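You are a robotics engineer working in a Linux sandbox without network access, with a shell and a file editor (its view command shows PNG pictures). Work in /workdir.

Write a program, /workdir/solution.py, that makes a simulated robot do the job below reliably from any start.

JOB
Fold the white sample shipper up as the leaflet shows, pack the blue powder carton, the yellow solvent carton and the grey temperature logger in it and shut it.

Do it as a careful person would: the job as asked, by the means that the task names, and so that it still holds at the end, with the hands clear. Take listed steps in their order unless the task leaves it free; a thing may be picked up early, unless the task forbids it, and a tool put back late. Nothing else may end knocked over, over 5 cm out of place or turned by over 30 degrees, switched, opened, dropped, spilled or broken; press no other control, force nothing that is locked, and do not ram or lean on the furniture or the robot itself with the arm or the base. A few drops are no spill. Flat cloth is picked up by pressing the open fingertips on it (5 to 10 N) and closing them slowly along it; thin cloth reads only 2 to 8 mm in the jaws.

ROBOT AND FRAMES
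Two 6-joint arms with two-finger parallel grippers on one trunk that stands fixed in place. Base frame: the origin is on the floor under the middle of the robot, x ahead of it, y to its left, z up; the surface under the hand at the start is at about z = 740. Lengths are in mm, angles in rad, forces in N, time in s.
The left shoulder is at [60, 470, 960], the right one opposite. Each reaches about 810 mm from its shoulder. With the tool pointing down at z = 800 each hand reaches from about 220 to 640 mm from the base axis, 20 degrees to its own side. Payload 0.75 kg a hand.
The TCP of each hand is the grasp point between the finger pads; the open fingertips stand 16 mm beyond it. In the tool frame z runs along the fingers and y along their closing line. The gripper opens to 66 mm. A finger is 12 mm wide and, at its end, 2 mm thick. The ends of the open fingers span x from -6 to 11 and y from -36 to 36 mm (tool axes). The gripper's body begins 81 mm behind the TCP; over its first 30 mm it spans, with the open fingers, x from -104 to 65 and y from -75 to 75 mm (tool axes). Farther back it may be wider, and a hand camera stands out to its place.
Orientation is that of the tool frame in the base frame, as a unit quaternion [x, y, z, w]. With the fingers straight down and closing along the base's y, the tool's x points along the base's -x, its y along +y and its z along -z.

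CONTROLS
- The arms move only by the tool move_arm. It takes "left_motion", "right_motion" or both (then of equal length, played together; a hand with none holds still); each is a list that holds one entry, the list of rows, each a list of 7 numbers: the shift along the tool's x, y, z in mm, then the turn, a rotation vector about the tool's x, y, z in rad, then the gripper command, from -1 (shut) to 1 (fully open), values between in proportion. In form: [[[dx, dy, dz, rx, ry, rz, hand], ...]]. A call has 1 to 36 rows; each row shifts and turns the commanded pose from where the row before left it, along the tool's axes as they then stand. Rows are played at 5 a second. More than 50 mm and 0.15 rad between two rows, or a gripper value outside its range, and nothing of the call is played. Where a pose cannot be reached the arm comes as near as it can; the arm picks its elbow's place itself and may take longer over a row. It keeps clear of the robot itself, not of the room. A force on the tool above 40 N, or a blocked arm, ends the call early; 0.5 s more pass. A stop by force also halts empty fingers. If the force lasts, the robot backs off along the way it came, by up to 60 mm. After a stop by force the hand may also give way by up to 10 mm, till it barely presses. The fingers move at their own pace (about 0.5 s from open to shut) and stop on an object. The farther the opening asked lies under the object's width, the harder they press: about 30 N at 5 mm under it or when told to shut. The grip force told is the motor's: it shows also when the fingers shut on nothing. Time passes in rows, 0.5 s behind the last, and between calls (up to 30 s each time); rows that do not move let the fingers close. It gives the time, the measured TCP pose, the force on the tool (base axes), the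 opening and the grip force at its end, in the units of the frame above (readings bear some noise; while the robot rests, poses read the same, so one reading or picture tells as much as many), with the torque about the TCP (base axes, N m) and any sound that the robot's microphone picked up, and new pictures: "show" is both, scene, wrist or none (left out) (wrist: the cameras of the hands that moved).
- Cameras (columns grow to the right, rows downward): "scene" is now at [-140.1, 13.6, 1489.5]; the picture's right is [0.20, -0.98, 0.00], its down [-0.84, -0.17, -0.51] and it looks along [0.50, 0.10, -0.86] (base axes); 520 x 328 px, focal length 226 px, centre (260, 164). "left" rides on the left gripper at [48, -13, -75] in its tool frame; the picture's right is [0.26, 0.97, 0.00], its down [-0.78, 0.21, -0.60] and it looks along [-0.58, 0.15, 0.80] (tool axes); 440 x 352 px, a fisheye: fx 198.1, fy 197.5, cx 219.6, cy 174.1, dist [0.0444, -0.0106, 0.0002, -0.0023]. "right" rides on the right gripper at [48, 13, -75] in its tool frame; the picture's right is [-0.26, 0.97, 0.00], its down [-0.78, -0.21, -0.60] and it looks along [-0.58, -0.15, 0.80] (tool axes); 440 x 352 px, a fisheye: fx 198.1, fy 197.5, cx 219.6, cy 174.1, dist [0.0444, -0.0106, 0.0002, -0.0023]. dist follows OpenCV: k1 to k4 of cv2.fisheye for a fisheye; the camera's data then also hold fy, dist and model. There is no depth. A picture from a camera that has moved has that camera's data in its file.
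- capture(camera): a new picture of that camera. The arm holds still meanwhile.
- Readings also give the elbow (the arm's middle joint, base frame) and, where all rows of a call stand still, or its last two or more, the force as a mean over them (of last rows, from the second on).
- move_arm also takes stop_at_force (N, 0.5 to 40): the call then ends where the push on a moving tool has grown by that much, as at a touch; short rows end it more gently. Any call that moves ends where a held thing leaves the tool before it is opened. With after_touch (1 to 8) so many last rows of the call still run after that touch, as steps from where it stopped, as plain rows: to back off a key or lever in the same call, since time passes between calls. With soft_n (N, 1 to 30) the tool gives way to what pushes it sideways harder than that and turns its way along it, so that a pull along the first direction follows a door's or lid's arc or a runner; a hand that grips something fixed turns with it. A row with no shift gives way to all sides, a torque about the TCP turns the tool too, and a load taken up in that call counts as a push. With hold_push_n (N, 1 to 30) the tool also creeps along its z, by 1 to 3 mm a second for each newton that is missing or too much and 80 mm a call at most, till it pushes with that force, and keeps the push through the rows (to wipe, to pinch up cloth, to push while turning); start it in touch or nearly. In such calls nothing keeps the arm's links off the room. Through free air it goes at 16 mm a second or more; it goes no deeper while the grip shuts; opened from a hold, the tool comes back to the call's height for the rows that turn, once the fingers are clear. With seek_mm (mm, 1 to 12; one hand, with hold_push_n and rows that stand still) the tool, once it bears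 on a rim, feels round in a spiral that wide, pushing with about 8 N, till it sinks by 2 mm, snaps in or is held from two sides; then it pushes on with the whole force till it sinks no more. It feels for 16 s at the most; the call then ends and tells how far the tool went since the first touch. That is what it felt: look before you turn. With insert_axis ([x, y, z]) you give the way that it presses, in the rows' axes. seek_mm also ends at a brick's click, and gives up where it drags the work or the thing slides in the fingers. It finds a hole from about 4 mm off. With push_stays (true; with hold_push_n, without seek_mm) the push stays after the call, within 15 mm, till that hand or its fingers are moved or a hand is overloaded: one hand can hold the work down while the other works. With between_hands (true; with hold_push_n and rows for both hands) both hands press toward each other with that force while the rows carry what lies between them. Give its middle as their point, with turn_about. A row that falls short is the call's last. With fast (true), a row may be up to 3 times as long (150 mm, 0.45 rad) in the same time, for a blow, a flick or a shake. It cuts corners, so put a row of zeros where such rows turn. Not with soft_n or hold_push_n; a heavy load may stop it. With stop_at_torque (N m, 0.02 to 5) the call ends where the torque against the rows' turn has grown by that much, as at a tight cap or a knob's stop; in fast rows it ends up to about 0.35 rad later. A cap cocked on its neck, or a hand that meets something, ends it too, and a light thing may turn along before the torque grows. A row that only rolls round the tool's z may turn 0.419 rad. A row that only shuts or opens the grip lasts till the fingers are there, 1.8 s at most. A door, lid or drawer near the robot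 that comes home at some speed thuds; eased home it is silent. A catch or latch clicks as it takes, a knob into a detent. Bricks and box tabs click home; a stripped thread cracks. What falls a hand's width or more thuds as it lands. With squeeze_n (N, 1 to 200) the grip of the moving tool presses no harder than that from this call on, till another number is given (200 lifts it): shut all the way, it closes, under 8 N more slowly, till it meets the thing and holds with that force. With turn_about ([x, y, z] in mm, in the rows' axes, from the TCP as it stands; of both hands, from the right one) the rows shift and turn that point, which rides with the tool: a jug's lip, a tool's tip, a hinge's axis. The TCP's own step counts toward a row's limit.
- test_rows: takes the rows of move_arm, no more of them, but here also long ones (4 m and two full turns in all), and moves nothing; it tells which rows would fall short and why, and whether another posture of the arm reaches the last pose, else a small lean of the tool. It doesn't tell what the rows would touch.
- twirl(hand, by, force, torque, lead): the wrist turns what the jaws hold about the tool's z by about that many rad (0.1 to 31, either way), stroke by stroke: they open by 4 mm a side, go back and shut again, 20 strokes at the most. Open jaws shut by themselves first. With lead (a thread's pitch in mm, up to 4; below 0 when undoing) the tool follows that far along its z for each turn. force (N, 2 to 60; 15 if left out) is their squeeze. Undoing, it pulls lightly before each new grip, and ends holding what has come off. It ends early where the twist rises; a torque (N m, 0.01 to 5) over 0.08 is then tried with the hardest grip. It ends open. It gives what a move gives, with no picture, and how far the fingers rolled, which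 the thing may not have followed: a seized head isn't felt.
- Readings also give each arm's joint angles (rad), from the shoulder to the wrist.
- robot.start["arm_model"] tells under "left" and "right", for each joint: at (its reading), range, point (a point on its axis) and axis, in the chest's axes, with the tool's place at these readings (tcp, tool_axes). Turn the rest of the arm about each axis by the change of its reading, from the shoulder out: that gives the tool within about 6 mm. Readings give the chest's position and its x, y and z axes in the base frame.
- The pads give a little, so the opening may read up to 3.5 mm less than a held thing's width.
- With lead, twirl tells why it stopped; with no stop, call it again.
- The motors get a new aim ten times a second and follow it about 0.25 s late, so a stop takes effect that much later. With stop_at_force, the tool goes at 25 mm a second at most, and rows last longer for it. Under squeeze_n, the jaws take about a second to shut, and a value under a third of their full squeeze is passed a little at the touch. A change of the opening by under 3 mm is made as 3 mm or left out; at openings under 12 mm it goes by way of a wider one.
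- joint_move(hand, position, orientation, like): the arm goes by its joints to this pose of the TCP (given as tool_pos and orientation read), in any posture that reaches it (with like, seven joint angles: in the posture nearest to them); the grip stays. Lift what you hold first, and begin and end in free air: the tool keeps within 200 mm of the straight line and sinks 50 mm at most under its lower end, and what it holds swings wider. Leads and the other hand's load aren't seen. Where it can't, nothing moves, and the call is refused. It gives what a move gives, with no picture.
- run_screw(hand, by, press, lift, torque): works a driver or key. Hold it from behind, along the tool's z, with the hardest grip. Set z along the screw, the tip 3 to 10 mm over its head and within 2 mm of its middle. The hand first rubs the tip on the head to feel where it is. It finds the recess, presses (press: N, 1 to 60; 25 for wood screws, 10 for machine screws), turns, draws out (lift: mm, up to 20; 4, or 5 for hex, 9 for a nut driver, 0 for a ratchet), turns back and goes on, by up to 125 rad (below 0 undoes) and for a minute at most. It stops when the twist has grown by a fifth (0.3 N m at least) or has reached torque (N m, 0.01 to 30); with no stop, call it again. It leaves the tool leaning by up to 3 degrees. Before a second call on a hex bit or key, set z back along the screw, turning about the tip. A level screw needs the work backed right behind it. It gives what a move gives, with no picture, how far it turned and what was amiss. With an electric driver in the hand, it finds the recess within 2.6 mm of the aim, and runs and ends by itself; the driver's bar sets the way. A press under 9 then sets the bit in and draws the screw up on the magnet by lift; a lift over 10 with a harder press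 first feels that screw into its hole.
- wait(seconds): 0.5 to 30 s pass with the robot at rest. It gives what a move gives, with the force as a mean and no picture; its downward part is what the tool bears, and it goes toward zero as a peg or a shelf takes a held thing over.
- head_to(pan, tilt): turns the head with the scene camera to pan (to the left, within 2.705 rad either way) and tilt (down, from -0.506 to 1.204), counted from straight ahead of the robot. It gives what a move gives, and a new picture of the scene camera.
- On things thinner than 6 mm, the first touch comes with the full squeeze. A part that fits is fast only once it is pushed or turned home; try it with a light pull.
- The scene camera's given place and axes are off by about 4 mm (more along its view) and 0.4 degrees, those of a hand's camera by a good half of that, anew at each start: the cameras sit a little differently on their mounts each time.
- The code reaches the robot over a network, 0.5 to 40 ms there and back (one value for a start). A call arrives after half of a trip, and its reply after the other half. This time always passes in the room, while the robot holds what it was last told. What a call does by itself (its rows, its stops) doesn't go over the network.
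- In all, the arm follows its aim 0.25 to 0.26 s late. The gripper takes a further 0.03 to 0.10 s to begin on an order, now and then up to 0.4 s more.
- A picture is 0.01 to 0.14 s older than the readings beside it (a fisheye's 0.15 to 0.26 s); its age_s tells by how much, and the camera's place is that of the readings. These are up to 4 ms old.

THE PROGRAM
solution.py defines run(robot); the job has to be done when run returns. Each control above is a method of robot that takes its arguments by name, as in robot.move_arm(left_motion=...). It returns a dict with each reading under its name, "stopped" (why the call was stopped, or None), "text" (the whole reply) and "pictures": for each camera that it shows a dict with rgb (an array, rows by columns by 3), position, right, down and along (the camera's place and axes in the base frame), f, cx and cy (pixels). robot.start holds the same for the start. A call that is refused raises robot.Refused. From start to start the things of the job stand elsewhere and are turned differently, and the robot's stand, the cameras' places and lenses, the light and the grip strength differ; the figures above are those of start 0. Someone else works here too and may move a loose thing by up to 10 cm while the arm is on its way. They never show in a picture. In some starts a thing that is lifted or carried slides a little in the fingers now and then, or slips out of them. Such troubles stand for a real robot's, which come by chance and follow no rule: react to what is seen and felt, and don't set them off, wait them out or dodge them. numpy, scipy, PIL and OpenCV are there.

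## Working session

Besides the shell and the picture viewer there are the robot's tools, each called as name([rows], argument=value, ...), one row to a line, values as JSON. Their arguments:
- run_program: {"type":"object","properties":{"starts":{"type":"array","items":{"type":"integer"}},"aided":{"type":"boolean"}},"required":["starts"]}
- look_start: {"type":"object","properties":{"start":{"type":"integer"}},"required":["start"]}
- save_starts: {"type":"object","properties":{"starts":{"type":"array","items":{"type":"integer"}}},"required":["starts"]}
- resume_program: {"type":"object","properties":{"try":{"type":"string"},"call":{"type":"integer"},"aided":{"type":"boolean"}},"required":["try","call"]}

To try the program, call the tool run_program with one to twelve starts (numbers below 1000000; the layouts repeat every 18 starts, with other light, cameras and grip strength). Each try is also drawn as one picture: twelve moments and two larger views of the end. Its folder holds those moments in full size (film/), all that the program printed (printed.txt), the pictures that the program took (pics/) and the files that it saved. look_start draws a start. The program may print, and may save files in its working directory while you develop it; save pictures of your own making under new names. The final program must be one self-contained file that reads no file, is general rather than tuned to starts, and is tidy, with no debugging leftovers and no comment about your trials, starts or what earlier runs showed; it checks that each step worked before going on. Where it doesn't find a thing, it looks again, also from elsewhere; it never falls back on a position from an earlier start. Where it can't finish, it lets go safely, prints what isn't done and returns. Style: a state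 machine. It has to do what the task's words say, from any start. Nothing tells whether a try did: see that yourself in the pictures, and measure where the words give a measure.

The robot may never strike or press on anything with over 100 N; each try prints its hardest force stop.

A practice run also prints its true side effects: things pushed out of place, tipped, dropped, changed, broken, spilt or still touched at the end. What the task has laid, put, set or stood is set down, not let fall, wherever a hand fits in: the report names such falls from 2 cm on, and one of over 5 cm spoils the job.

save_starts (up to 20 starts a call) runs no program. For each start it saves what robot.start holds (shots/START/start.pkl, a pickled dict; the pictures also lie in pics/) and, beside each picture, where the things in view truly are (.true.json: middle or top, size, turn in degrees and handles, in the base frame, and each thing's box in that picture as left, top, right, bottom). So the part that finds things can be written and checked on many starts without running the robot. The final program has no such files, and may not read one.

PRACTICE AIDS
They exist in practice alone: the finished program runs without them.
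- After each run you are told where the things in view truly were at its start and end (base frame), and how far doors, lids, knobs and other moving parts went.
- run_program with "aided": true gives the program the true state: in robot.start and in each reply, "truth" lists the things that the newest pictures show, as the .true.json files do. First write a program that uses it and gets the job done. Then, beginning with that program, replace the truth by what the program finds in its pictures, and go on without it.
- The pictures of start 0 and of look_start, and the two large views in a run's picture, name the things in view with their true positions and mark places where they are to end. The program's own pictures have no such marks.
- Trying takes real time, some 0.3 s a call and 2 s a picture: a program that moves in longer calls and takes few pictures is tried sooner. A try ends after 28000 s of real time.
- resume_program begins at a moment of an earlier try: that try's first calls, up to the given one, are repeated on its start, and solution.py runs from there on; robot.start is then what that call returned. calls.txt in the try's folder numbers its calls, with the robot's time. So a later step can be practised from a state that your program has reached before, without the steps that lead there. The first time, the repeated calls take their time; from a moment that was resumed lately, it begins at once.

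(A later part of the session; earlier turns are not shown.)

```bash
cd /workdir && ls && wc -l src/*.py *.py
```

```text
calfit.py
clear.py
dry.py
e1.py
e10.py
e11.py
e12.py
e13.py
e14.py
e15.py
e1b.py
e2.py
e3.py
e4.py
e5.py
e6.py
e7.py
e8.py
e9.py
fast.py
flatfit.py
fric.py
fric2.py
fric3.py
lay.py
m.sh
mk.sh
mont.py
p1.py
p2.py
pics
plan.py
refine.py
runs
shots
solution.py
src
start0
tmp
vis.py
   88 src/arm.py
   26 src/box.py
   50 src/exp.py
   31 src/kin.py
  104 src/ops.py
   72 src/ops2.py
   28 calfit.py
   25 clear.py
   48 dry.py
   23 e1.py
    6 e10.py
    3 e11.py
   11 e12.py
   16 e13.py
    3 e14.py
   17 e15.py
    4 e1b.py
   14 e2.py
    7 e3.py
   36 e4.py
   14 e5.py
   19 e6.py
    7 e7.py
   11 e8.py
   17 e9.py
   30 fast.py
   72 flatfit.py
   27 fric.py
   24 fric2.py
   19 fric3.py
   14 lay.py
    9 mont.py
   15 p1.py
   17 p2.py
   51 plan.py
   42 refine.py
  388 solution.py
   25 vis.py
 1413 total
```

```bash
cd /workdir && cat src/kin.py src/arm.py src/box.py
```

```text
import numpy as np
from scipy.spatial.transform import Rotation as Rot
SIGN={'left':-1.0,'right':1.0}
LO=np.array([-3.054,-1.815,0.035,-3.054,-1.832,-3.054]); HI=np.array([3.054,1.221,3.106,3.054,2.199,3.054])
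def rx(a):
    c,s=np.cos(a),np.sin(a); return np.array([[1,0,0],[0,c,-s],[0,s,c]])
def ry(a):
    c,s=np.cos(a),np.sin(a); return np.array([[c,0,s],[0,1,0],[-s,0,c]])
def rz(a):
    c,s=np.cos(a),np.sin(a); return np.array([[c,-s,0],[s,c,0],[0,0,1]])
def chain(h,q):
    s=SIGN[h]; o=np.array([60,-470*s,960.])
    R1=rz(s*q[0]); R2=R1@ry(q[1]); e=o+R2@[60,0,300]
    R3=R2@ry(q[2]); w=e+R3[:,2]*300
    R4=R3@rz(s*q[3]); R5=R4@ry(q[4]); R6=R5@rz(s*q[5])
    p=w+R6[:,2]*199.7
    axes=np.array([[0,0,s],R1[:,1],R1[:,1],s*R3[:,2],R4[:,1],s*R5[:,2]])
    return p,R6,axes,np.array([o,o,e,w,w,w])
def fk(h,q): return chain(h,q)[:2]
def jac(h,q):
    p,R,a,o=chain(h,q); return np.vstack([np.cross(a,p-o).T,a.T])
def ik(h,p,R):
    s=SIGN[h]; w=p-R[:,2]*199.7-[60,-470*s,960.]
    a1=np.arctan2(w[1],w[0]); r=np.hypot(w[0],w[1]); d=np.hypot(r,w[2]); L=np.hypot(60,300); off=np.arctan2(60,300)
    c=(d*d-L*L-9e4)/(600*L)
    if abs(c)>1: return None
    b=np.arccos(c)
    q2=np.arctan2(r,w[2])-np.arctan2(300*np.sin(b),L+300*c)-off; q3=b+off
    M=(rz(a1)@ry(q2+q3)).T@R
    return np.array([s*a1,q2,q3,s*np.arctan2(M[1,2],M[0,2]),np.arccos(np.clip(M[2,2],-1,1)),s*np.arctan2(M[2,1],-M[2,0])])
def joints(r,h): return np.delete(np.array(r[h+'_joint angles'],float),2)
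STIFF=np.array([146,250,230,60,100,10.4])
SAG=np.radians([0,.19,.12,1.0,.4,0]); DRY=np.radians([.13,.38,.36,.1,.2,.1]); GEAR=np.radians([0,.105,0,0,0,0])
TIP=np.array([5,0,16.])
def weight(h,q):
    p,R,a,o=chain(h,q); pts=[(1,(o[1]+o[2])/2,.8),(2,(o[2]+o[3])/2,.7),(5,o[3]+R[:,2]*70,.9)]
    return np.array([sum(m*np.cross(c-o[j],[0,0,-9.81])@a[j] for k,c,m in pts if k>=j) for j in range(6)])/1000
class Unreachable(Exception): pass
class Path:
    def __init__(s,arm):
        s.arm=arm; s.q=arm.q; s.width=arm.width; s.force=arm.force; s.steps=[]
    @property
    def pose(s): return fk(s.arm.side,s.q)
    def add(s,q,lead=0): s.q=q; s.steps.append((q,s.width,s.force,lead)); return s
    def line(s,pose,step=25,force=None):
        p0,R0=s.pose; p,R=pose; rv=Rot.from_matrix(R0.T@R).as_rotvec(); f0=s.force
        f1=f0 if force is None else np.array(force,float)
        n=int(max(1,np.ceil(np.linalg.norm(p-p0)/step),np.ceil(np.linalg.norm(rv)/min(.11,step/100))))
        for k in np.arange(1,n+1)/n:
            s.force=f0+(f1-f0)*k
            q=s.arm.solve((p0+(p-p0)*k,R0@Rot.from_rotvec(rv*k).as_matrix()))
            if abs(q-s.q).max()>1: raise Unreachable('wrist flip')
            s.add(q)
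        return s
    def by(s,d,step=25,force=None):
        p,R=s.pose; return s.line((p+d,R),step,force)
    def swing(s,pose):
        q0,q1=s.q,s.arm.solve(pose); ps=[fk(s.arm.side,q0+(q1-q0)*k/12) for k in range(13)]
        n=int(np.ceil(12*max(max(np.linalg.norm(a[0]-b[0])/35,Rot.from_matrix(a[1].T@b[1]).magnitude()/.13) for a,b in zip(ps,ps[1:]))+1e-6))
        for k in range(1,n+1): s.add(q0+(q1-q0)*k/n)
        return s
    def grip(s,w,n=0): s.width=w; return s.pause(n)
    def press(s,force,n=3):
        f0=s.force
        for k in range(1,n+1): s.force=f0+(np.array(force,float)-f0)*k/n; s.add(s.q)
        return s
    def ease(s,way,n):
        lead=np.sign(np.linalg.solve(jac(s.arm.side,s.q),[*way,0,0,0]).round(5))*2/n
        for _ in range(n): s.add(s.q,lead)
        return s
    def pause(s,n):
        for _ in range(n): s.add(s.q)
        return s
class Arm:
    def __init__(s,side):
        s.side=side; s.offset=np.zeros(6); s.width=66.; s.force=np.zeros(3); s.slip=np.zeros(6); s.trim=np.zeros(6); s.q=None; s.cmd=None
    def solve(s,pose):
        q=ik(s.side,*pose)
        if q is None or (q-s.offset<LO+.03).any() or (q-s.offset>HI-.03).any(): raise Unreachable(f'{s.side} {pose[0]} {q}')
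        return q
    def path(s): return Path(s)
    def read(s,reply): return np.array(reply[s.side+'_tool_pos'],float),Rot.from_quat(reply[s.side+'_orientation']).as_matrix()
    def joints(s,reply): return ik(s.side,*s.read(reply))+s.offset
    def aim(s,q,force,lead):
        s.slip=np.clip(s.slip+lead+(q-s.q)/np.radians(.1),-1,1); s.q=q; s.force=force
        p,R,a,o=chain(s.side,q); push=np.cross(a,p+R@TIP-o)@force/1000; g=weight(s.side,q)
        return fk(s.side,q-s.offset+s.trim-SAG*g+push/STIFF+s.slip*(DRY+GEAR*abs(g-push)))
    def row(s,target,width):
        (p0,R0),(p,R)=s.cmd,target; s.cmd=target; s.width=width
        return [float(v) for v in (*(R0.T@(p-p0)),*Rot.from_matrix(R0.T@R).as_rotvec(),width/33-1)]
class Stopped(Exception): pass
class Rig:
    def __init__(s,robot):
        s.robot=robot; s.last=robot.start; s.arms={h:Arm(h) for h in SIGN}; s.calls=0
    def call(s,name,**kw):
        s.calls+=1; r=getattr(s.robot,name)(**kw); s.last={**s.last,**r}; return r
    def sync(s,h,pose):
        a=s.arms[h]; s.call('joint_move',hand=h,position=[float(v) for v in pose[0]],orientation=[float(v) for v in Rot.from_matrix(pose[1]).as_quat()])
        a.cmd=pose; a.q=a.joints(s.last); a.force=np.zeros(3); a.slip=np.zeros(6)
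    def pose(s,h): return fk(h,s.arms[h].joints(s.last))
    def play(s,*paths,show=None,**kw):
        n=max(len(p.steps) for p in paths); aims=[]
        for p in paths:
            p.pause(n-len(p.steps)); aims.append([(p.arm.aim(q,f,l),w) for q,w,f,l in p.steps])
        rows=[[] for _ in paths]
        for k in range(n):
            starts=[p.arm.cmd for p in paths]
            moves=[(a[k][0][0]-c[0],Rot.from_matrix(c[1].T@a[k][0][1]).as_rotvec()) for a,c in zip(aims,starts)]
            m=int(max(max(np.linalg.norm(d)/49,np.linalg.norm(r)/.148) for d,r in moves))+1
            for i in range(1,m+1):
                for p,a,c,(d,r),out in zip(paths,aims,starts,moves,rows):
                    out.append(p.arm.row((c[0]+d*i/m,c[1]@Rot.from_rotvec(r*i/m).as_matrix()),a[k][1]))
        n=len(rows[0])
        for i in range(0,n,36):
            args=dict(kw,**{p.arm.side+'_motion':[r[i:i+36]] for p,r in zip(paths,rows)})
            if show and i+36>=n: args['show']=show
            r=s.call('move_arm',**args)
            if r['stopped'] or 'out of reach' in r['text']: raise Stopped(r['text'])
        return r
CARD=2.9
def mirrored(half): return half+[(-x,y) for x,y in half[::-1]]
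def flipped(poly): return [(-x,y) for x,y in poly[::-1]]
SIDE=[(86.5,-55.7),(130,-55.7),(130,55.7),(86.5,55.7)]
FRONT_EAR=[(90,-111),(118.5,-111),(128.1,-91.7),(128.1,-55.6),(90,-55.6)]
BACK_EAR=[(90,55.8),(128.1,55.8),(128.1,85.4),(118.2,105.6),(90,105.6)]
WING=[(81.9,108.2),(91.4,110.7),(98.1,116.1),(106.6,126.7),(117.5,146.5),(117.5,189.7),(81.9,203.2)]
# name: parent, a point of the crease, the way the panel points when flat, outline
PANELS={'base':(None,(0,0),(0,0),mirrored([(86.5,-59),(86.5,59)])),
'LS':('base',(-86.5,0),(-1,0),flipped(SIDE)),'RS':('base',(86.5,0),(1,0),SIDE),
'LFE':('LS',(0,-55.6),(0,-1),flipped(FRONT_EAR)),'RFE':('RS',(0,-55.6),(0,-1),FRONT_EAR),
'LBE':('LS',(0,55.8),(0,1),flipped(BACK_EAR)),'RBE':('RS',(0,55.8),(0,1),BACK_EAR),
'FW':('base',(0,-59),(0,-1),mirrored([(88.3,-102),(88.3,-59)])),
'WT':('FW',(0,-102),(0,-1),mirrored([(84.5,-108.8),(84.5,-102)])),
'IW':('WT',(0,-108.8),(0,-1),mirrored([(81.4,-149.9),(84.2,-108.8)])),
'BW':('base',(0,59),(0,1),mirrored([(87,59),(87,102.2)])),
'LID':('BW',(0,102.2),(0,1),mirrored([(83,102.2),(83,210.2)])),
'LW':('LID',(-81.9,0),(-1,0),flipped(WING)),'RW':('LID',(81.9,0),(1,0),WING),
'FL':('LID',(0,210.2),(0,1),mirrored([(77.7,210.2),(65.9,244.9)]))}
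def frames(ang):
    out={}
    for n,(par,o,d,_) in PANELS.items():
        if par is None: out[n]=(np.zeros(3),np.eye(3)); continue
        p,R=out[par]; o=np.array([*o,CARD/2]); Q=Rot.from_rotvec(np.radians(ang.get(n,0))*np.array([d[1],-d[0],0])).as_matrix()
        out[n]=(p+R@(o-Q@o),R@Q)
    return out
```

```bash
cd /workdir && cat src/exp.py src/ops.py src/ops2.py; cat m.sh mk.sh
```

```text
import pickle,sys,time
np.set_printoptions(precision=1, suppress=True, linewidth=200)
rad=np.radians
CAL={'left':rad([-0.76,0.25,-0.29,1.33,1.15,1.29]),'right':rad([-0.48,0.01,-0.54,-0.03,2.16,0.66])}
def tool(az,tilt,roll): return rz(rad(az))@ry(np.pi-rad(tilt))@rz(rad(roll))
SHORT={'left side':'LS','right side':'RS','left front ear':'LFE','right front ear':'RFE','left back ear':'LBE','right back ear':'RBE','front wall':'FW','wall top':'WT','inner wall':'IW','back wall':'BW','lid':'LID','lid flap':'FL','left lid wing':'LW','right lid wing':'RW'}
class X(Rig):
    def __init__(s,robot,state=None):
        Rig.__init__(s,robot); s.ang={}; s.log=[]; s.t0=time.time()
        if state:
            st=pickle.load(open('/workdir/runs/'+state,'rb')); s.calls=st['calls']; s.ang=st['ang']; s.o=st['o']; s.yaw=st['yaw']; s.z=st['z']
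            for h in SIGN: s.arms[h].__dict__.update(st['arms'][h])
        s.truth(); s.L,s.R=s.arms['left'],s.arms['right']
        if not state:
            for h in SIGN:
                s.arms[h].offset=CAL[h]; s.sync(h,(np.array([350,-250*SIGN[h],950.]),ry(np.pi)))
    def save(s): pickle.dump(dict(calls=s.calls,ang=s.ang,o=s.o,yaw=s.yaw,z=s.z,arms={h:a.__dict__ for h,a in s.arms.items()},last={k:v for k,v in s.last.items() if k!='pictures'}),open(f's{s.calls}.pkl','wb'))
    def truth(s):
        for t in s.last.get('truth',[]):
            n=t['name'][21:]
            if t['name']=='white sample shipper': s.o=np.array([*t['centre'][:2],740.]);s.yaw=t['yaw'];s.z=(t['centre'][2],t['tilt'])
            elif n in SHORT: s.ang[SHORT[n]]=round(t['now'])
    def W(s,p): return s.o+rz(rad(s.yaw))@np.array(p,float)
    def V(s,p): return rz(rad(s.yaw))@np.array(p,float)
    def at(s,p,az,tilt,roll,tip=TIP):
        R=tool(az+s.yaw,tilt,roll); return s.W(p)-R@np.array(tip,float),R
    def go(s,*paths,tag='',exp={},**kw):
        r=s.play(*paths,**kw)
        if kw.get('show'): s.truth()
        msg=''
        for p in paths:
            h=p.arm.side;B=rz(rad(s.yaw)).T; a,b=s.pose(h),p.pose
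            msg+=f" {h[0]} err{B@(a[0]+a[1]@TIP-b[0]-b[1]@TIP)} F{(B@s.last[h+'_contact_force']).round()} w{s.last[h+'_width']}"
        snd=[l[:200] for l in r['text'].split('\n') if not l.startswith(('time_s','left_','right_','chest','head pan','truth')) and 'joints allow' not in l]
        print(s.calls,tag,msg,*snd,s.state() if kw.get('show') else ''); s.save()
    def state(s): return f"| {s.o[:2]} {s.yaw} {'' if s.z[0]<743 and not s.z[1] else s.z} "+' '.join(f'{k}={v}' for k,v in s.ang.items() if v)
    def look(s,tag='',cam='scene'):
        s.call('capture',camera=cam);s.truth();print(s.calls,tag,s.state()); s.save()
    def wait(s,t): s.call('wait',seconds=t)
def grasp(head,lean=(0,0)): return Rot.from_rotvec(rad([-lean[1],lean[0],0])).as_matrix()@rz(rad(head))@np.diag([1.,-1,-1])
def _P(s,p,head,lean=(0,0),y=0,x=5):
    R=rz(rad(s.yaw))@grasp(head,lean); return s.W(p)-R@np.array([x,y,16.]),R
X.P=_P
def _item(s,name):
    return [t for t in s.last['truth'] if t['name'].startswith(name)][0]
X.item=_item
def carry(x,arm,t,to,head):
    c=np.array(t['centre']);h0=t['yaw']+180*round((head-t['yaw'])/180)
    def G(p,z,h): R=grasp(h); return np.array([*p[:2],740+z])-R@TIP,R
    x.go(arm.path().grip(66).swing(G(c,80,h0)).line(G(c,5,h0),15).pause(1).grip(0,4).line(G(c,70,h0)).swing(G(to,70,head)).line(G(to,5,head),15).pause(1).grip(66,3).line(G(to,80,head)))
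def hold(x,A,p,head,lean,n=20,area=None):
    H=lambda z:x.P([*p,z],head,lean)
    x.go(A.path().grip(0).swing(H(75)).line(H(15)).line(H(3),6).press([0,0,-n]),show='scene',tag='hold')
def leave(x,A,p,head,lean=(0,0),up=60):
    x.go(A.path().press([0,0,0],2).by([0,0,up]).swing(x.P(p,head,lean)),tag='leave')
class Edge:
    def __init__(s,x,A,o,d,L,k,turn,side,lean=8,sq=4):
        s.x,s.A,s.L,s.k,s.turn,s.sq=x,A,L,k,turn,sq
        s.o=np.array([*o,0.]);s.d=np.array([*d,0.]);s.up=np.array([0,0,1.]);t=np.cross(s.up,s.d)
        s.head=np.degrees(np.arctan2(d[1],d[0]))+90*turn;s.lean=(s.d*lean+t*side)[:2]
    def at(s,u,z,w=46): return s.x.P(s.o+s.d*u+s.up*z,s.head,s.lean,y=w/2*s.turn)
    def F(s,a,r,z=0,w=46): return s.at(r*np.cos(rad(a)),z+r*np.sin(rad(a)),w)
    def f(s,a,n,m): return s.x.V(-n*(s.d*np.cos(rad(a))+s.up*np.sin(rad(a)))+m*(-s.d*np.sin(rad(a))+s.up*np.cos(rad(a))))
    def T(s,a,r): return s.k*min(1,a/8)/r*1000
    def strut(s,a): return s.x.V(-2*s.sq*s.d+s.up*s.T(a,s.L)*max(0,1-a/40))
    def tip(s):
        p,R=s.x.pose(s.A.side);v=rz(rad(s.x.yaw)).T@(p+R@[5,s.turn*s.x.last[s.A.side+'_width']/2,16]-s.x.o)-s.o
        return np.array([v@s.d,v[2]])
    def bite(s,first,tag):
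        x,A,L=s.x,s.A,s.L;p=A.path().grip(46)
        if first: p.swing(s.at(L+6,70))
        x.go(p.line(s.at(L+6,12)).line(s.at(L+6,0),4).press([0,0,-2],2),squeeze_n=200)
        s.o[2]+=s.tip()[1];print('table',s.o[2])
        p=A.path().grip(0).line(s.at(L+1,0),2,force=s.f(0,2*s.sq,-2.5)).pause(2)
        x.go(p,show='both',squeeze_n=s.sq,tag=tag+' bite');print('tip',s.tip())
    def lift(s,top=45,hold=8):
        x,A,L=s.x,s.A,s.L;p=A.path().ease([0,0,1],3)
        for a in np.array([1,3,7,13,21,30,38,45])*top/45: p.line(s.F(a,L),force=s.strut(a))
        x.go(p.pause(hold),show='both',tag='lift');print('tip',s.tip(),np.hypot(*s.tip()))
        x.go(A.path().grip(66).press([0,0,0],2).line(s.F(top,L,0,46)).line(s.at(L+4,L*np.sin(rad(top))*.6)),squeeze_n=200,show='both')
    def stand(s,gap=6):
        x,A,L=s.x,s.A,s.L;w=x.last[A.side+'_width']-1 if x.last[A.side+'_width']<60 else 44;u=min(s.tip()[0],L+2)
        a0=np.degrees(gap/L);p=A.path().grip(w).line(s.at(u,0,w),force=s.f(0,4,-1)).ease([0,0,1],2)
        for a in (a0+2,a0+6,22,30,38,46,54,62,70,78): p.line(s.F(a,u-1,-gap,w),force=s.f(a,4*max(0,1-a/50),s.T(a,L)))
        x.go(p,show='both',tag='stand',squeeze_n=200)
    def over(s,name,top,hold=8,w=20):
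        x,A,L=s.x,s.A,s.L;r=L-10
        G=lambda a:s.F(a,r,1.5-1.5*np.cos(rad(a)),w)
        p=A.path().grip(w).line(s.F(84,r,0,w),6)
        for a in np.linspace(90,top,int((top-84)/7)): p.line(G(a),force=s.f(a,0,s.T(a,r)))
        x.go(p,show='both',exp={name:top},squeeze_n=200,tag='over')
        x.wait(hold);x.look()
        p=A.path()
        for a in np.linspace(top,.6*top-20,6): p.line(G(a),force=s.f(a,0,s.T(a,r)*max(0,a-.6*top)/(.4*top)))
        x.go(p.by([0,0,40]),show='both',exp={name:.6*top})
def crease(x,A,name,o,d,L,k,turn,side,top,**kw):
    E=Edge(x,A,o,d,L,k,turn,side,**kw)
    E.bite(True,name);E.lift();E.bite(False,name);E.stand();E.over(name,top)
def ear(x,A,name,s,e,flip,top,r=34,z=25,side=85):
    S=name[0]+'S'
    def G(b,a=side,up=0):
        o,Q=frames({S:a,name:b})[name];zt=np.array([-s,0,0.]);xt=np.array([0,e*flip,0.])
        R=rz(rad(x.yaw))@Q@np.array([xt,np.cross(zt,xt),zt]).T
        return x.W(o+Q@[s*(86.5+z+up),e*(55.7+r),CARD/2])-R@TIP,R
    x.go(A.path().grip(30).swing(G(0,up=45)).line(G(0),12).grip(0,4),show='both',tag=name,squeeze_n=200)
    p=A.path()
    for b in np.linspace(0,top,25)[1:]: p.line(G(b))
    x.go(p,show='both',exp={name:top,S:side})
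    x.wait(8);x.look()
    p=A.path()
    for b in np.linspace(top,.6*top-5,12): p.line(G(b))
    x.go(p.grip(20,3).line(G(b,up=45)),show='both',exp={name:.6*top})
def roll(x,A,turn,px=10,steps=True):
    E=Edge(x,A,(px,-59),(0,-1),90.9,.12,turn,0,lean=8,sq=4)
    E.bite(True,'FW');E.lift(32,10)
    def G(y,z,w,lean=0): return x.P([px,y,z],E.head,(0,-lean),y=-(w/2)*turn)
    F=lambda a,r,lean,w=0:G(-59-r*np.cos(rad(a))-4,1+r*np.sin(rad(a)),w,lean)
    x.go(A.path().grip(0).line(G(-170,20,0,15)).line(G(-160,2,0,15),10).line(G(-148,2,0,15),5),show='both',tag='under')
    p=A.path()
    for a in (3,7,12,18,25,32,40,48,56,64,72,80,88):
        k=np.clip((a-40)/48,0,1);w=0 if a<60 else (a-50)*1.2
        p.grip(w).line(F(a,86-7*min(1,a/40),15*(1-k),w),force=E.f(a,1.5*(1-k),1.5))
        if steps and a in(25,56): x.go(p,show='both',tag=a,exp={'FW':a+5});p=A.path()
    x.go(p,show='both',tag='up',exp={'FW':90})
    p=A.path().grip(66)
    for a in (0,15,30,45,60,75,90):
        n=np.array([-np.cos(rad(a)),np.sin(rad(a))]);y,z=np.array([-58,44.4])+35*np.array([np.sin(rad(a)),np.cos(rad(a))])+1.5*n+[-2*(1-a/90),0]
        p.line(G(y,z,66),force=x.V([0,*(-3*n)]))
        if steps and a==45: x.go(p,show='both',tag=a,exp={'WT':a});p=A.path()
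    x.go(p,show='both',tag='over',exp={'WT':90})
    seat(x,A,turn,px)
def seat(x,A,turn,px):
    def G(y,z,w,lean=0): return x.P([px,y,z],-90+90*turn,(0,-lean),y=-(w/2)*turn)
    p=A.path()
    for a in (10,20,30,40,50):
        n=np.array([np.sin(rad(a)),np.cos(rad(a))]);y,z=np.array([-52.5,44.4])+36*np.array([np.cos(rad(a)),-np.sin(rad(a))])+1.5*n
        w=min(66,y-np.interp(a,[0,30,50],[-88,-90,-74]));p.grip(w).line(G(y,z,w),force=x.V([0,*(-5*n)]))
    x.go(p,show='both',tag=a,exp={'IW':a})
    x.go(A.path().grip(38).line(G(-28,10,38),3,force=x.V([0,-2,-4])).pause(2),show='both',tag='down',exp={'IW':60})
    x.go(A.path().grip(30).line(G(-32,10,30),force=[0,0,0]).grip(0).line(G(-50.7,10,9.7),2).pause(4),show='both',tag='click',exp={'IW':90});print(x.last[A.side+'_finger_force'])
    x.go(A.path().ease([0,0,-1],2).pause(2),show='both',tag='light',squeeze_n=8);print(x.last[A.side+'_finger_force'])
    for n in (8,16,24):
        x.go(A.path().line(G(-50.7,10-n/4,9.7),1,force=[0,0,-n]).pause(3),show='both',tag=n)
    x.go(A.path().grip(30,3).press([0,0,0],2).by([0,0,60]),show='both',squeeze_n=200)
def grab_wall(x,A,head=0,px=0,lean=(0,0)):
    G=lambda z:x.P([px,-55.6,z],head,lean)
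    x.go(A.path().grip(34).swing(G(80)).line(G(20),12).grip(0,4),squeeze_n=200,show='both',tag='grab')
    return lambda:G(20)
def shift(x,A,G,o,yaw):
    x.o=np.array([*o,740.]);x.yaw=yaw
    x.go(A.path().line(G(),10),show='both',tag='shift')
def wing(x,A,name,o,d,L,k,turn,side,top,**kw):
    E=Edge(x,A,o,d,L,k,turn,side,**kw)
    E.bite(True,name);E.lift();E.bite(False,name);E.stand();E.over(name,top)
def bframe(x,name,ang,tilt=0):
    Q=rx(rad(tilt));e=np.array([0,-60.45,0]);Rb=rz(rad(x.yaw));p,R=frames(ang)[name]
    return x.o+Rb@(e+Q@(p-e)),Rb@Q@R
def pinch(x,name,pt,way,flip,ang,back=0,tilt=0):
    p,R=bframe(x,name,ang,tilt);z=np.array([np.cos(rad(way)),np.sin(rad(way)),0]);y=np.array([0,0,flip*1.]);T=R@np.array([np.cross(y,z),y,z]).T
    return p+R@([*pt,CARD/2]-back*z)-T@TIP,T
def wall(x,z=20,tilt=0):
    px,lean=x.ang.get('px',0),x.ang.get('lean',0);p,R=bframe(x,'base',{},tilt);T=R@grasp(180,(lean,0));return p+R@[px,-55.6,z]-T@TIP,T
def take_wall(x,A,px=0,lean=0):
    x.ang.update(px=px,lean=lean);p=A.path()
    if A.width<10 and p.pose[0][2]<790: p.grip(30,3).by([0,0,60])
    x.go(p.grip(36).swing(wall(x,80)).line(wall(x),12).grip(0,4),squeeze_n=200,show='both',tag='grab')
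def move_box(x,A,o,yaw):
    x.o=np.array([*o,740.]);x.yaw=yaw;x.go(A.path().line(wall(x),10),show='both',tag='shift')
def twist(x,A,name,pt,way,flip,ang,top,w=30,back=45,start=True,hold=8):
    G=lambda b,bk=0:pinch(x,name,pt,way,flip,{**ang,name:b},bk)
    if start: x.go(A.path().grip(w).swing(G(0,back)).line(G(0),12).grip(0,4),show='both',tag=name,squeeze_n=200)
    p=A.path()
    for b in np.linspace(0,top,int(top/6))[1:]: p.line(G(b))
    x.go(p,show='both',exp={**ang,name:top})
    x.wait(hold);x.look()
    p=A.path()
    for b in np.linspace(top,.6*top-3,12): p.line(G(b))
    x.go(p.grip(20,3).line(G(b,back)),show='both',exp={name:.6*top})
def raise_lid(x,L,R,name,pt,way,flip,tilt=22):
    G=lambda a,t,bk=0:pinch(x,name,pt,way,flip,{'BW':a},bk,t)
    p=R.path()
    for t in np.linspace(0,tilt,8): p.line(wall(x,tilt=t))
    x.go(p,show='both',tag='tilt')
    x.go(L.path().grip(56).swing(G(0,tilt,50)).line(G(0,tilt),12),show='both',tag='at wing')
    x.go(L.path().grip(0,5),show='both')
    p,q=L.path(),R.path()
    for k in np.linspace(0,1,16)[1:]: t=tilt*max(0,1-2*k);p.add(L.solve(G(90*k,t)));q.add(R.solve(wall(x,tilt=t)))
    x.go(p,q,show='both',tag='raised',exp={'BW':90});x.wait(6)
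    p=L.path()
    for a in np.linspace(90,52,8): p.line(G(a,0))
    x.go(p,show='both',exp={'BW':52})
def pack(x,A,t,px):
    c=np.array(t['centre']);h0=t['yaw']+180*round((-120-t['yaw'])/180);zt=10 if c[2]>752 else 4
    def G(z): R=grasp(h0); return np.array([*c[:2],740+z])-R@TIP,R
    x.go(A.path().grip(60).swing(G(90)).line(G(zt),15).pause(1).grip(0,4).line(G(90)),tag='pick')
    w=x.last['right_width'] if 20<x.last['right_width']<40 else 32
    x.go(A.path().swing(x.P((px,0,90),-90)).line(x.P((px,0,zt+3),-90),12).pause(1).grip(w+7,3).line(x.P((px,0,90),-90)),show='both',tag='put')
def shut(x,L,R,s=48):
    def on(name,y,ang,out=0):
        p,Q=frames(ang)[name];return p+Q@[0,y,-out]
    stop=lambda d,z=46:x.P((0,-55.6-d,z),180,(0,-52),y=-2)
    x.go(R.path().grip(0).swing(stop(10,90)).line(stop(0,56)).line(stop(0),4).press([0,0,-20]),tag='rim',show='both')
    def V(bw,lid,lean,w,out=0): return x.P(on('LID',102.2+s,dict(BW=bw,LID=lid),out),180,(0,lean),y=-w/2-2)
    x.go(L.path().grip(0).swing(x.P((0,290,150),180,(0,60))).line(x.P((0,230,85),180,(0,69))).line(V(39,0,69,0,2),12),show='both',tag='behind')
    p=L.path()
    for k in np.linspace(0,1,9)[1:]: p.line(V(39+51*k,10*k,69-24*k,0))
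    x.go(p,show='both',tag='upright',exp=dict(BW=90,LID=8))
    p=L.path()
    for lid in (16,22,28,34,40,45,50,55,58):
        w=np.interp(lid,(10,40),(0,55));p.grip(w).line(V(90,lid,np.interp(lid,(10,40),(45,40)),w),force=x.V([0,-3*np.cos(rad(lid)),-3*np.sin(rad(lid))]))
        if lid in(34,45): x.go(p,show='both',tag=lid,exp=dict(LID=lid));p=L.path()
    x.go(p,show='both',tag='wings in',exp=dict(LID=58))
    x.go(R.path().press([0,0,0],2).line(stop(8,52),4).line(stop(40,56)),show='both',tag='off rim')
    x.go(L.path().line(V(90,65,40,55),2,force=[0,0,-3]).pause(2),show='both',tag='relax')
    F=lambda lid,fl,out=0:x.P(on('FL',210.2+21,dict(BW=90,LID=lid,FL=fl),out),180,(0,-42),y=2)
    x.go(R.path().line(F(65,50,14)).line(F(65,58),5),show='both',tag='at flap')
    p=R.path()
    for fl in np.linspace(58,112,9)[1:]: p.line(F(65,fl),force=x.V([0,5,0]))
    x.go(p,show='both',tag='flap in',exp=dict(FL=112))
    p,q=L.path(),R.path()
    for lid in np.linspace(65,76,6)[1:]: p.add(L.solve(V(90,lid,40,55)));q.add(R.solve(F(lid,112-(lid-65)*.6)))
    x.go(p,q,show='both',tag='down',exp=dict(LID=76,FL=105))
    x.go(R.path().press([0,0,0],2).by(x.V([0,-20,12]),7),show='both',tag='let flap go')
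    x.go(R.path().line(x.P((0,-50,100),180,(0,-20))).line(x.P((0,-35,75),180,(0,-20))).line(x.P((0,-38,47),180,(0,-20)),5,force=[0,0,-8]).pause(4),show='both',tag='home',exp=dict(LID=90,FL=90))
    x.go(L.path().press([0,0,0],1).by(x.V([0,20,30])).by([0,60,60]));x.look()
    x.go(R.path().press([0,0,0],2).by([0,0,30],10).by([0,-80,60]),show='both');x.wait(10);x.look()
cd /workdir; ./mk.sh src/kin.py src/arm.py src/box.py src/exp.py src/ops.py src/ops2.py $1; python3 dry.py
#!/bin/bash
cat "$@" > /workdir/solution.py
```

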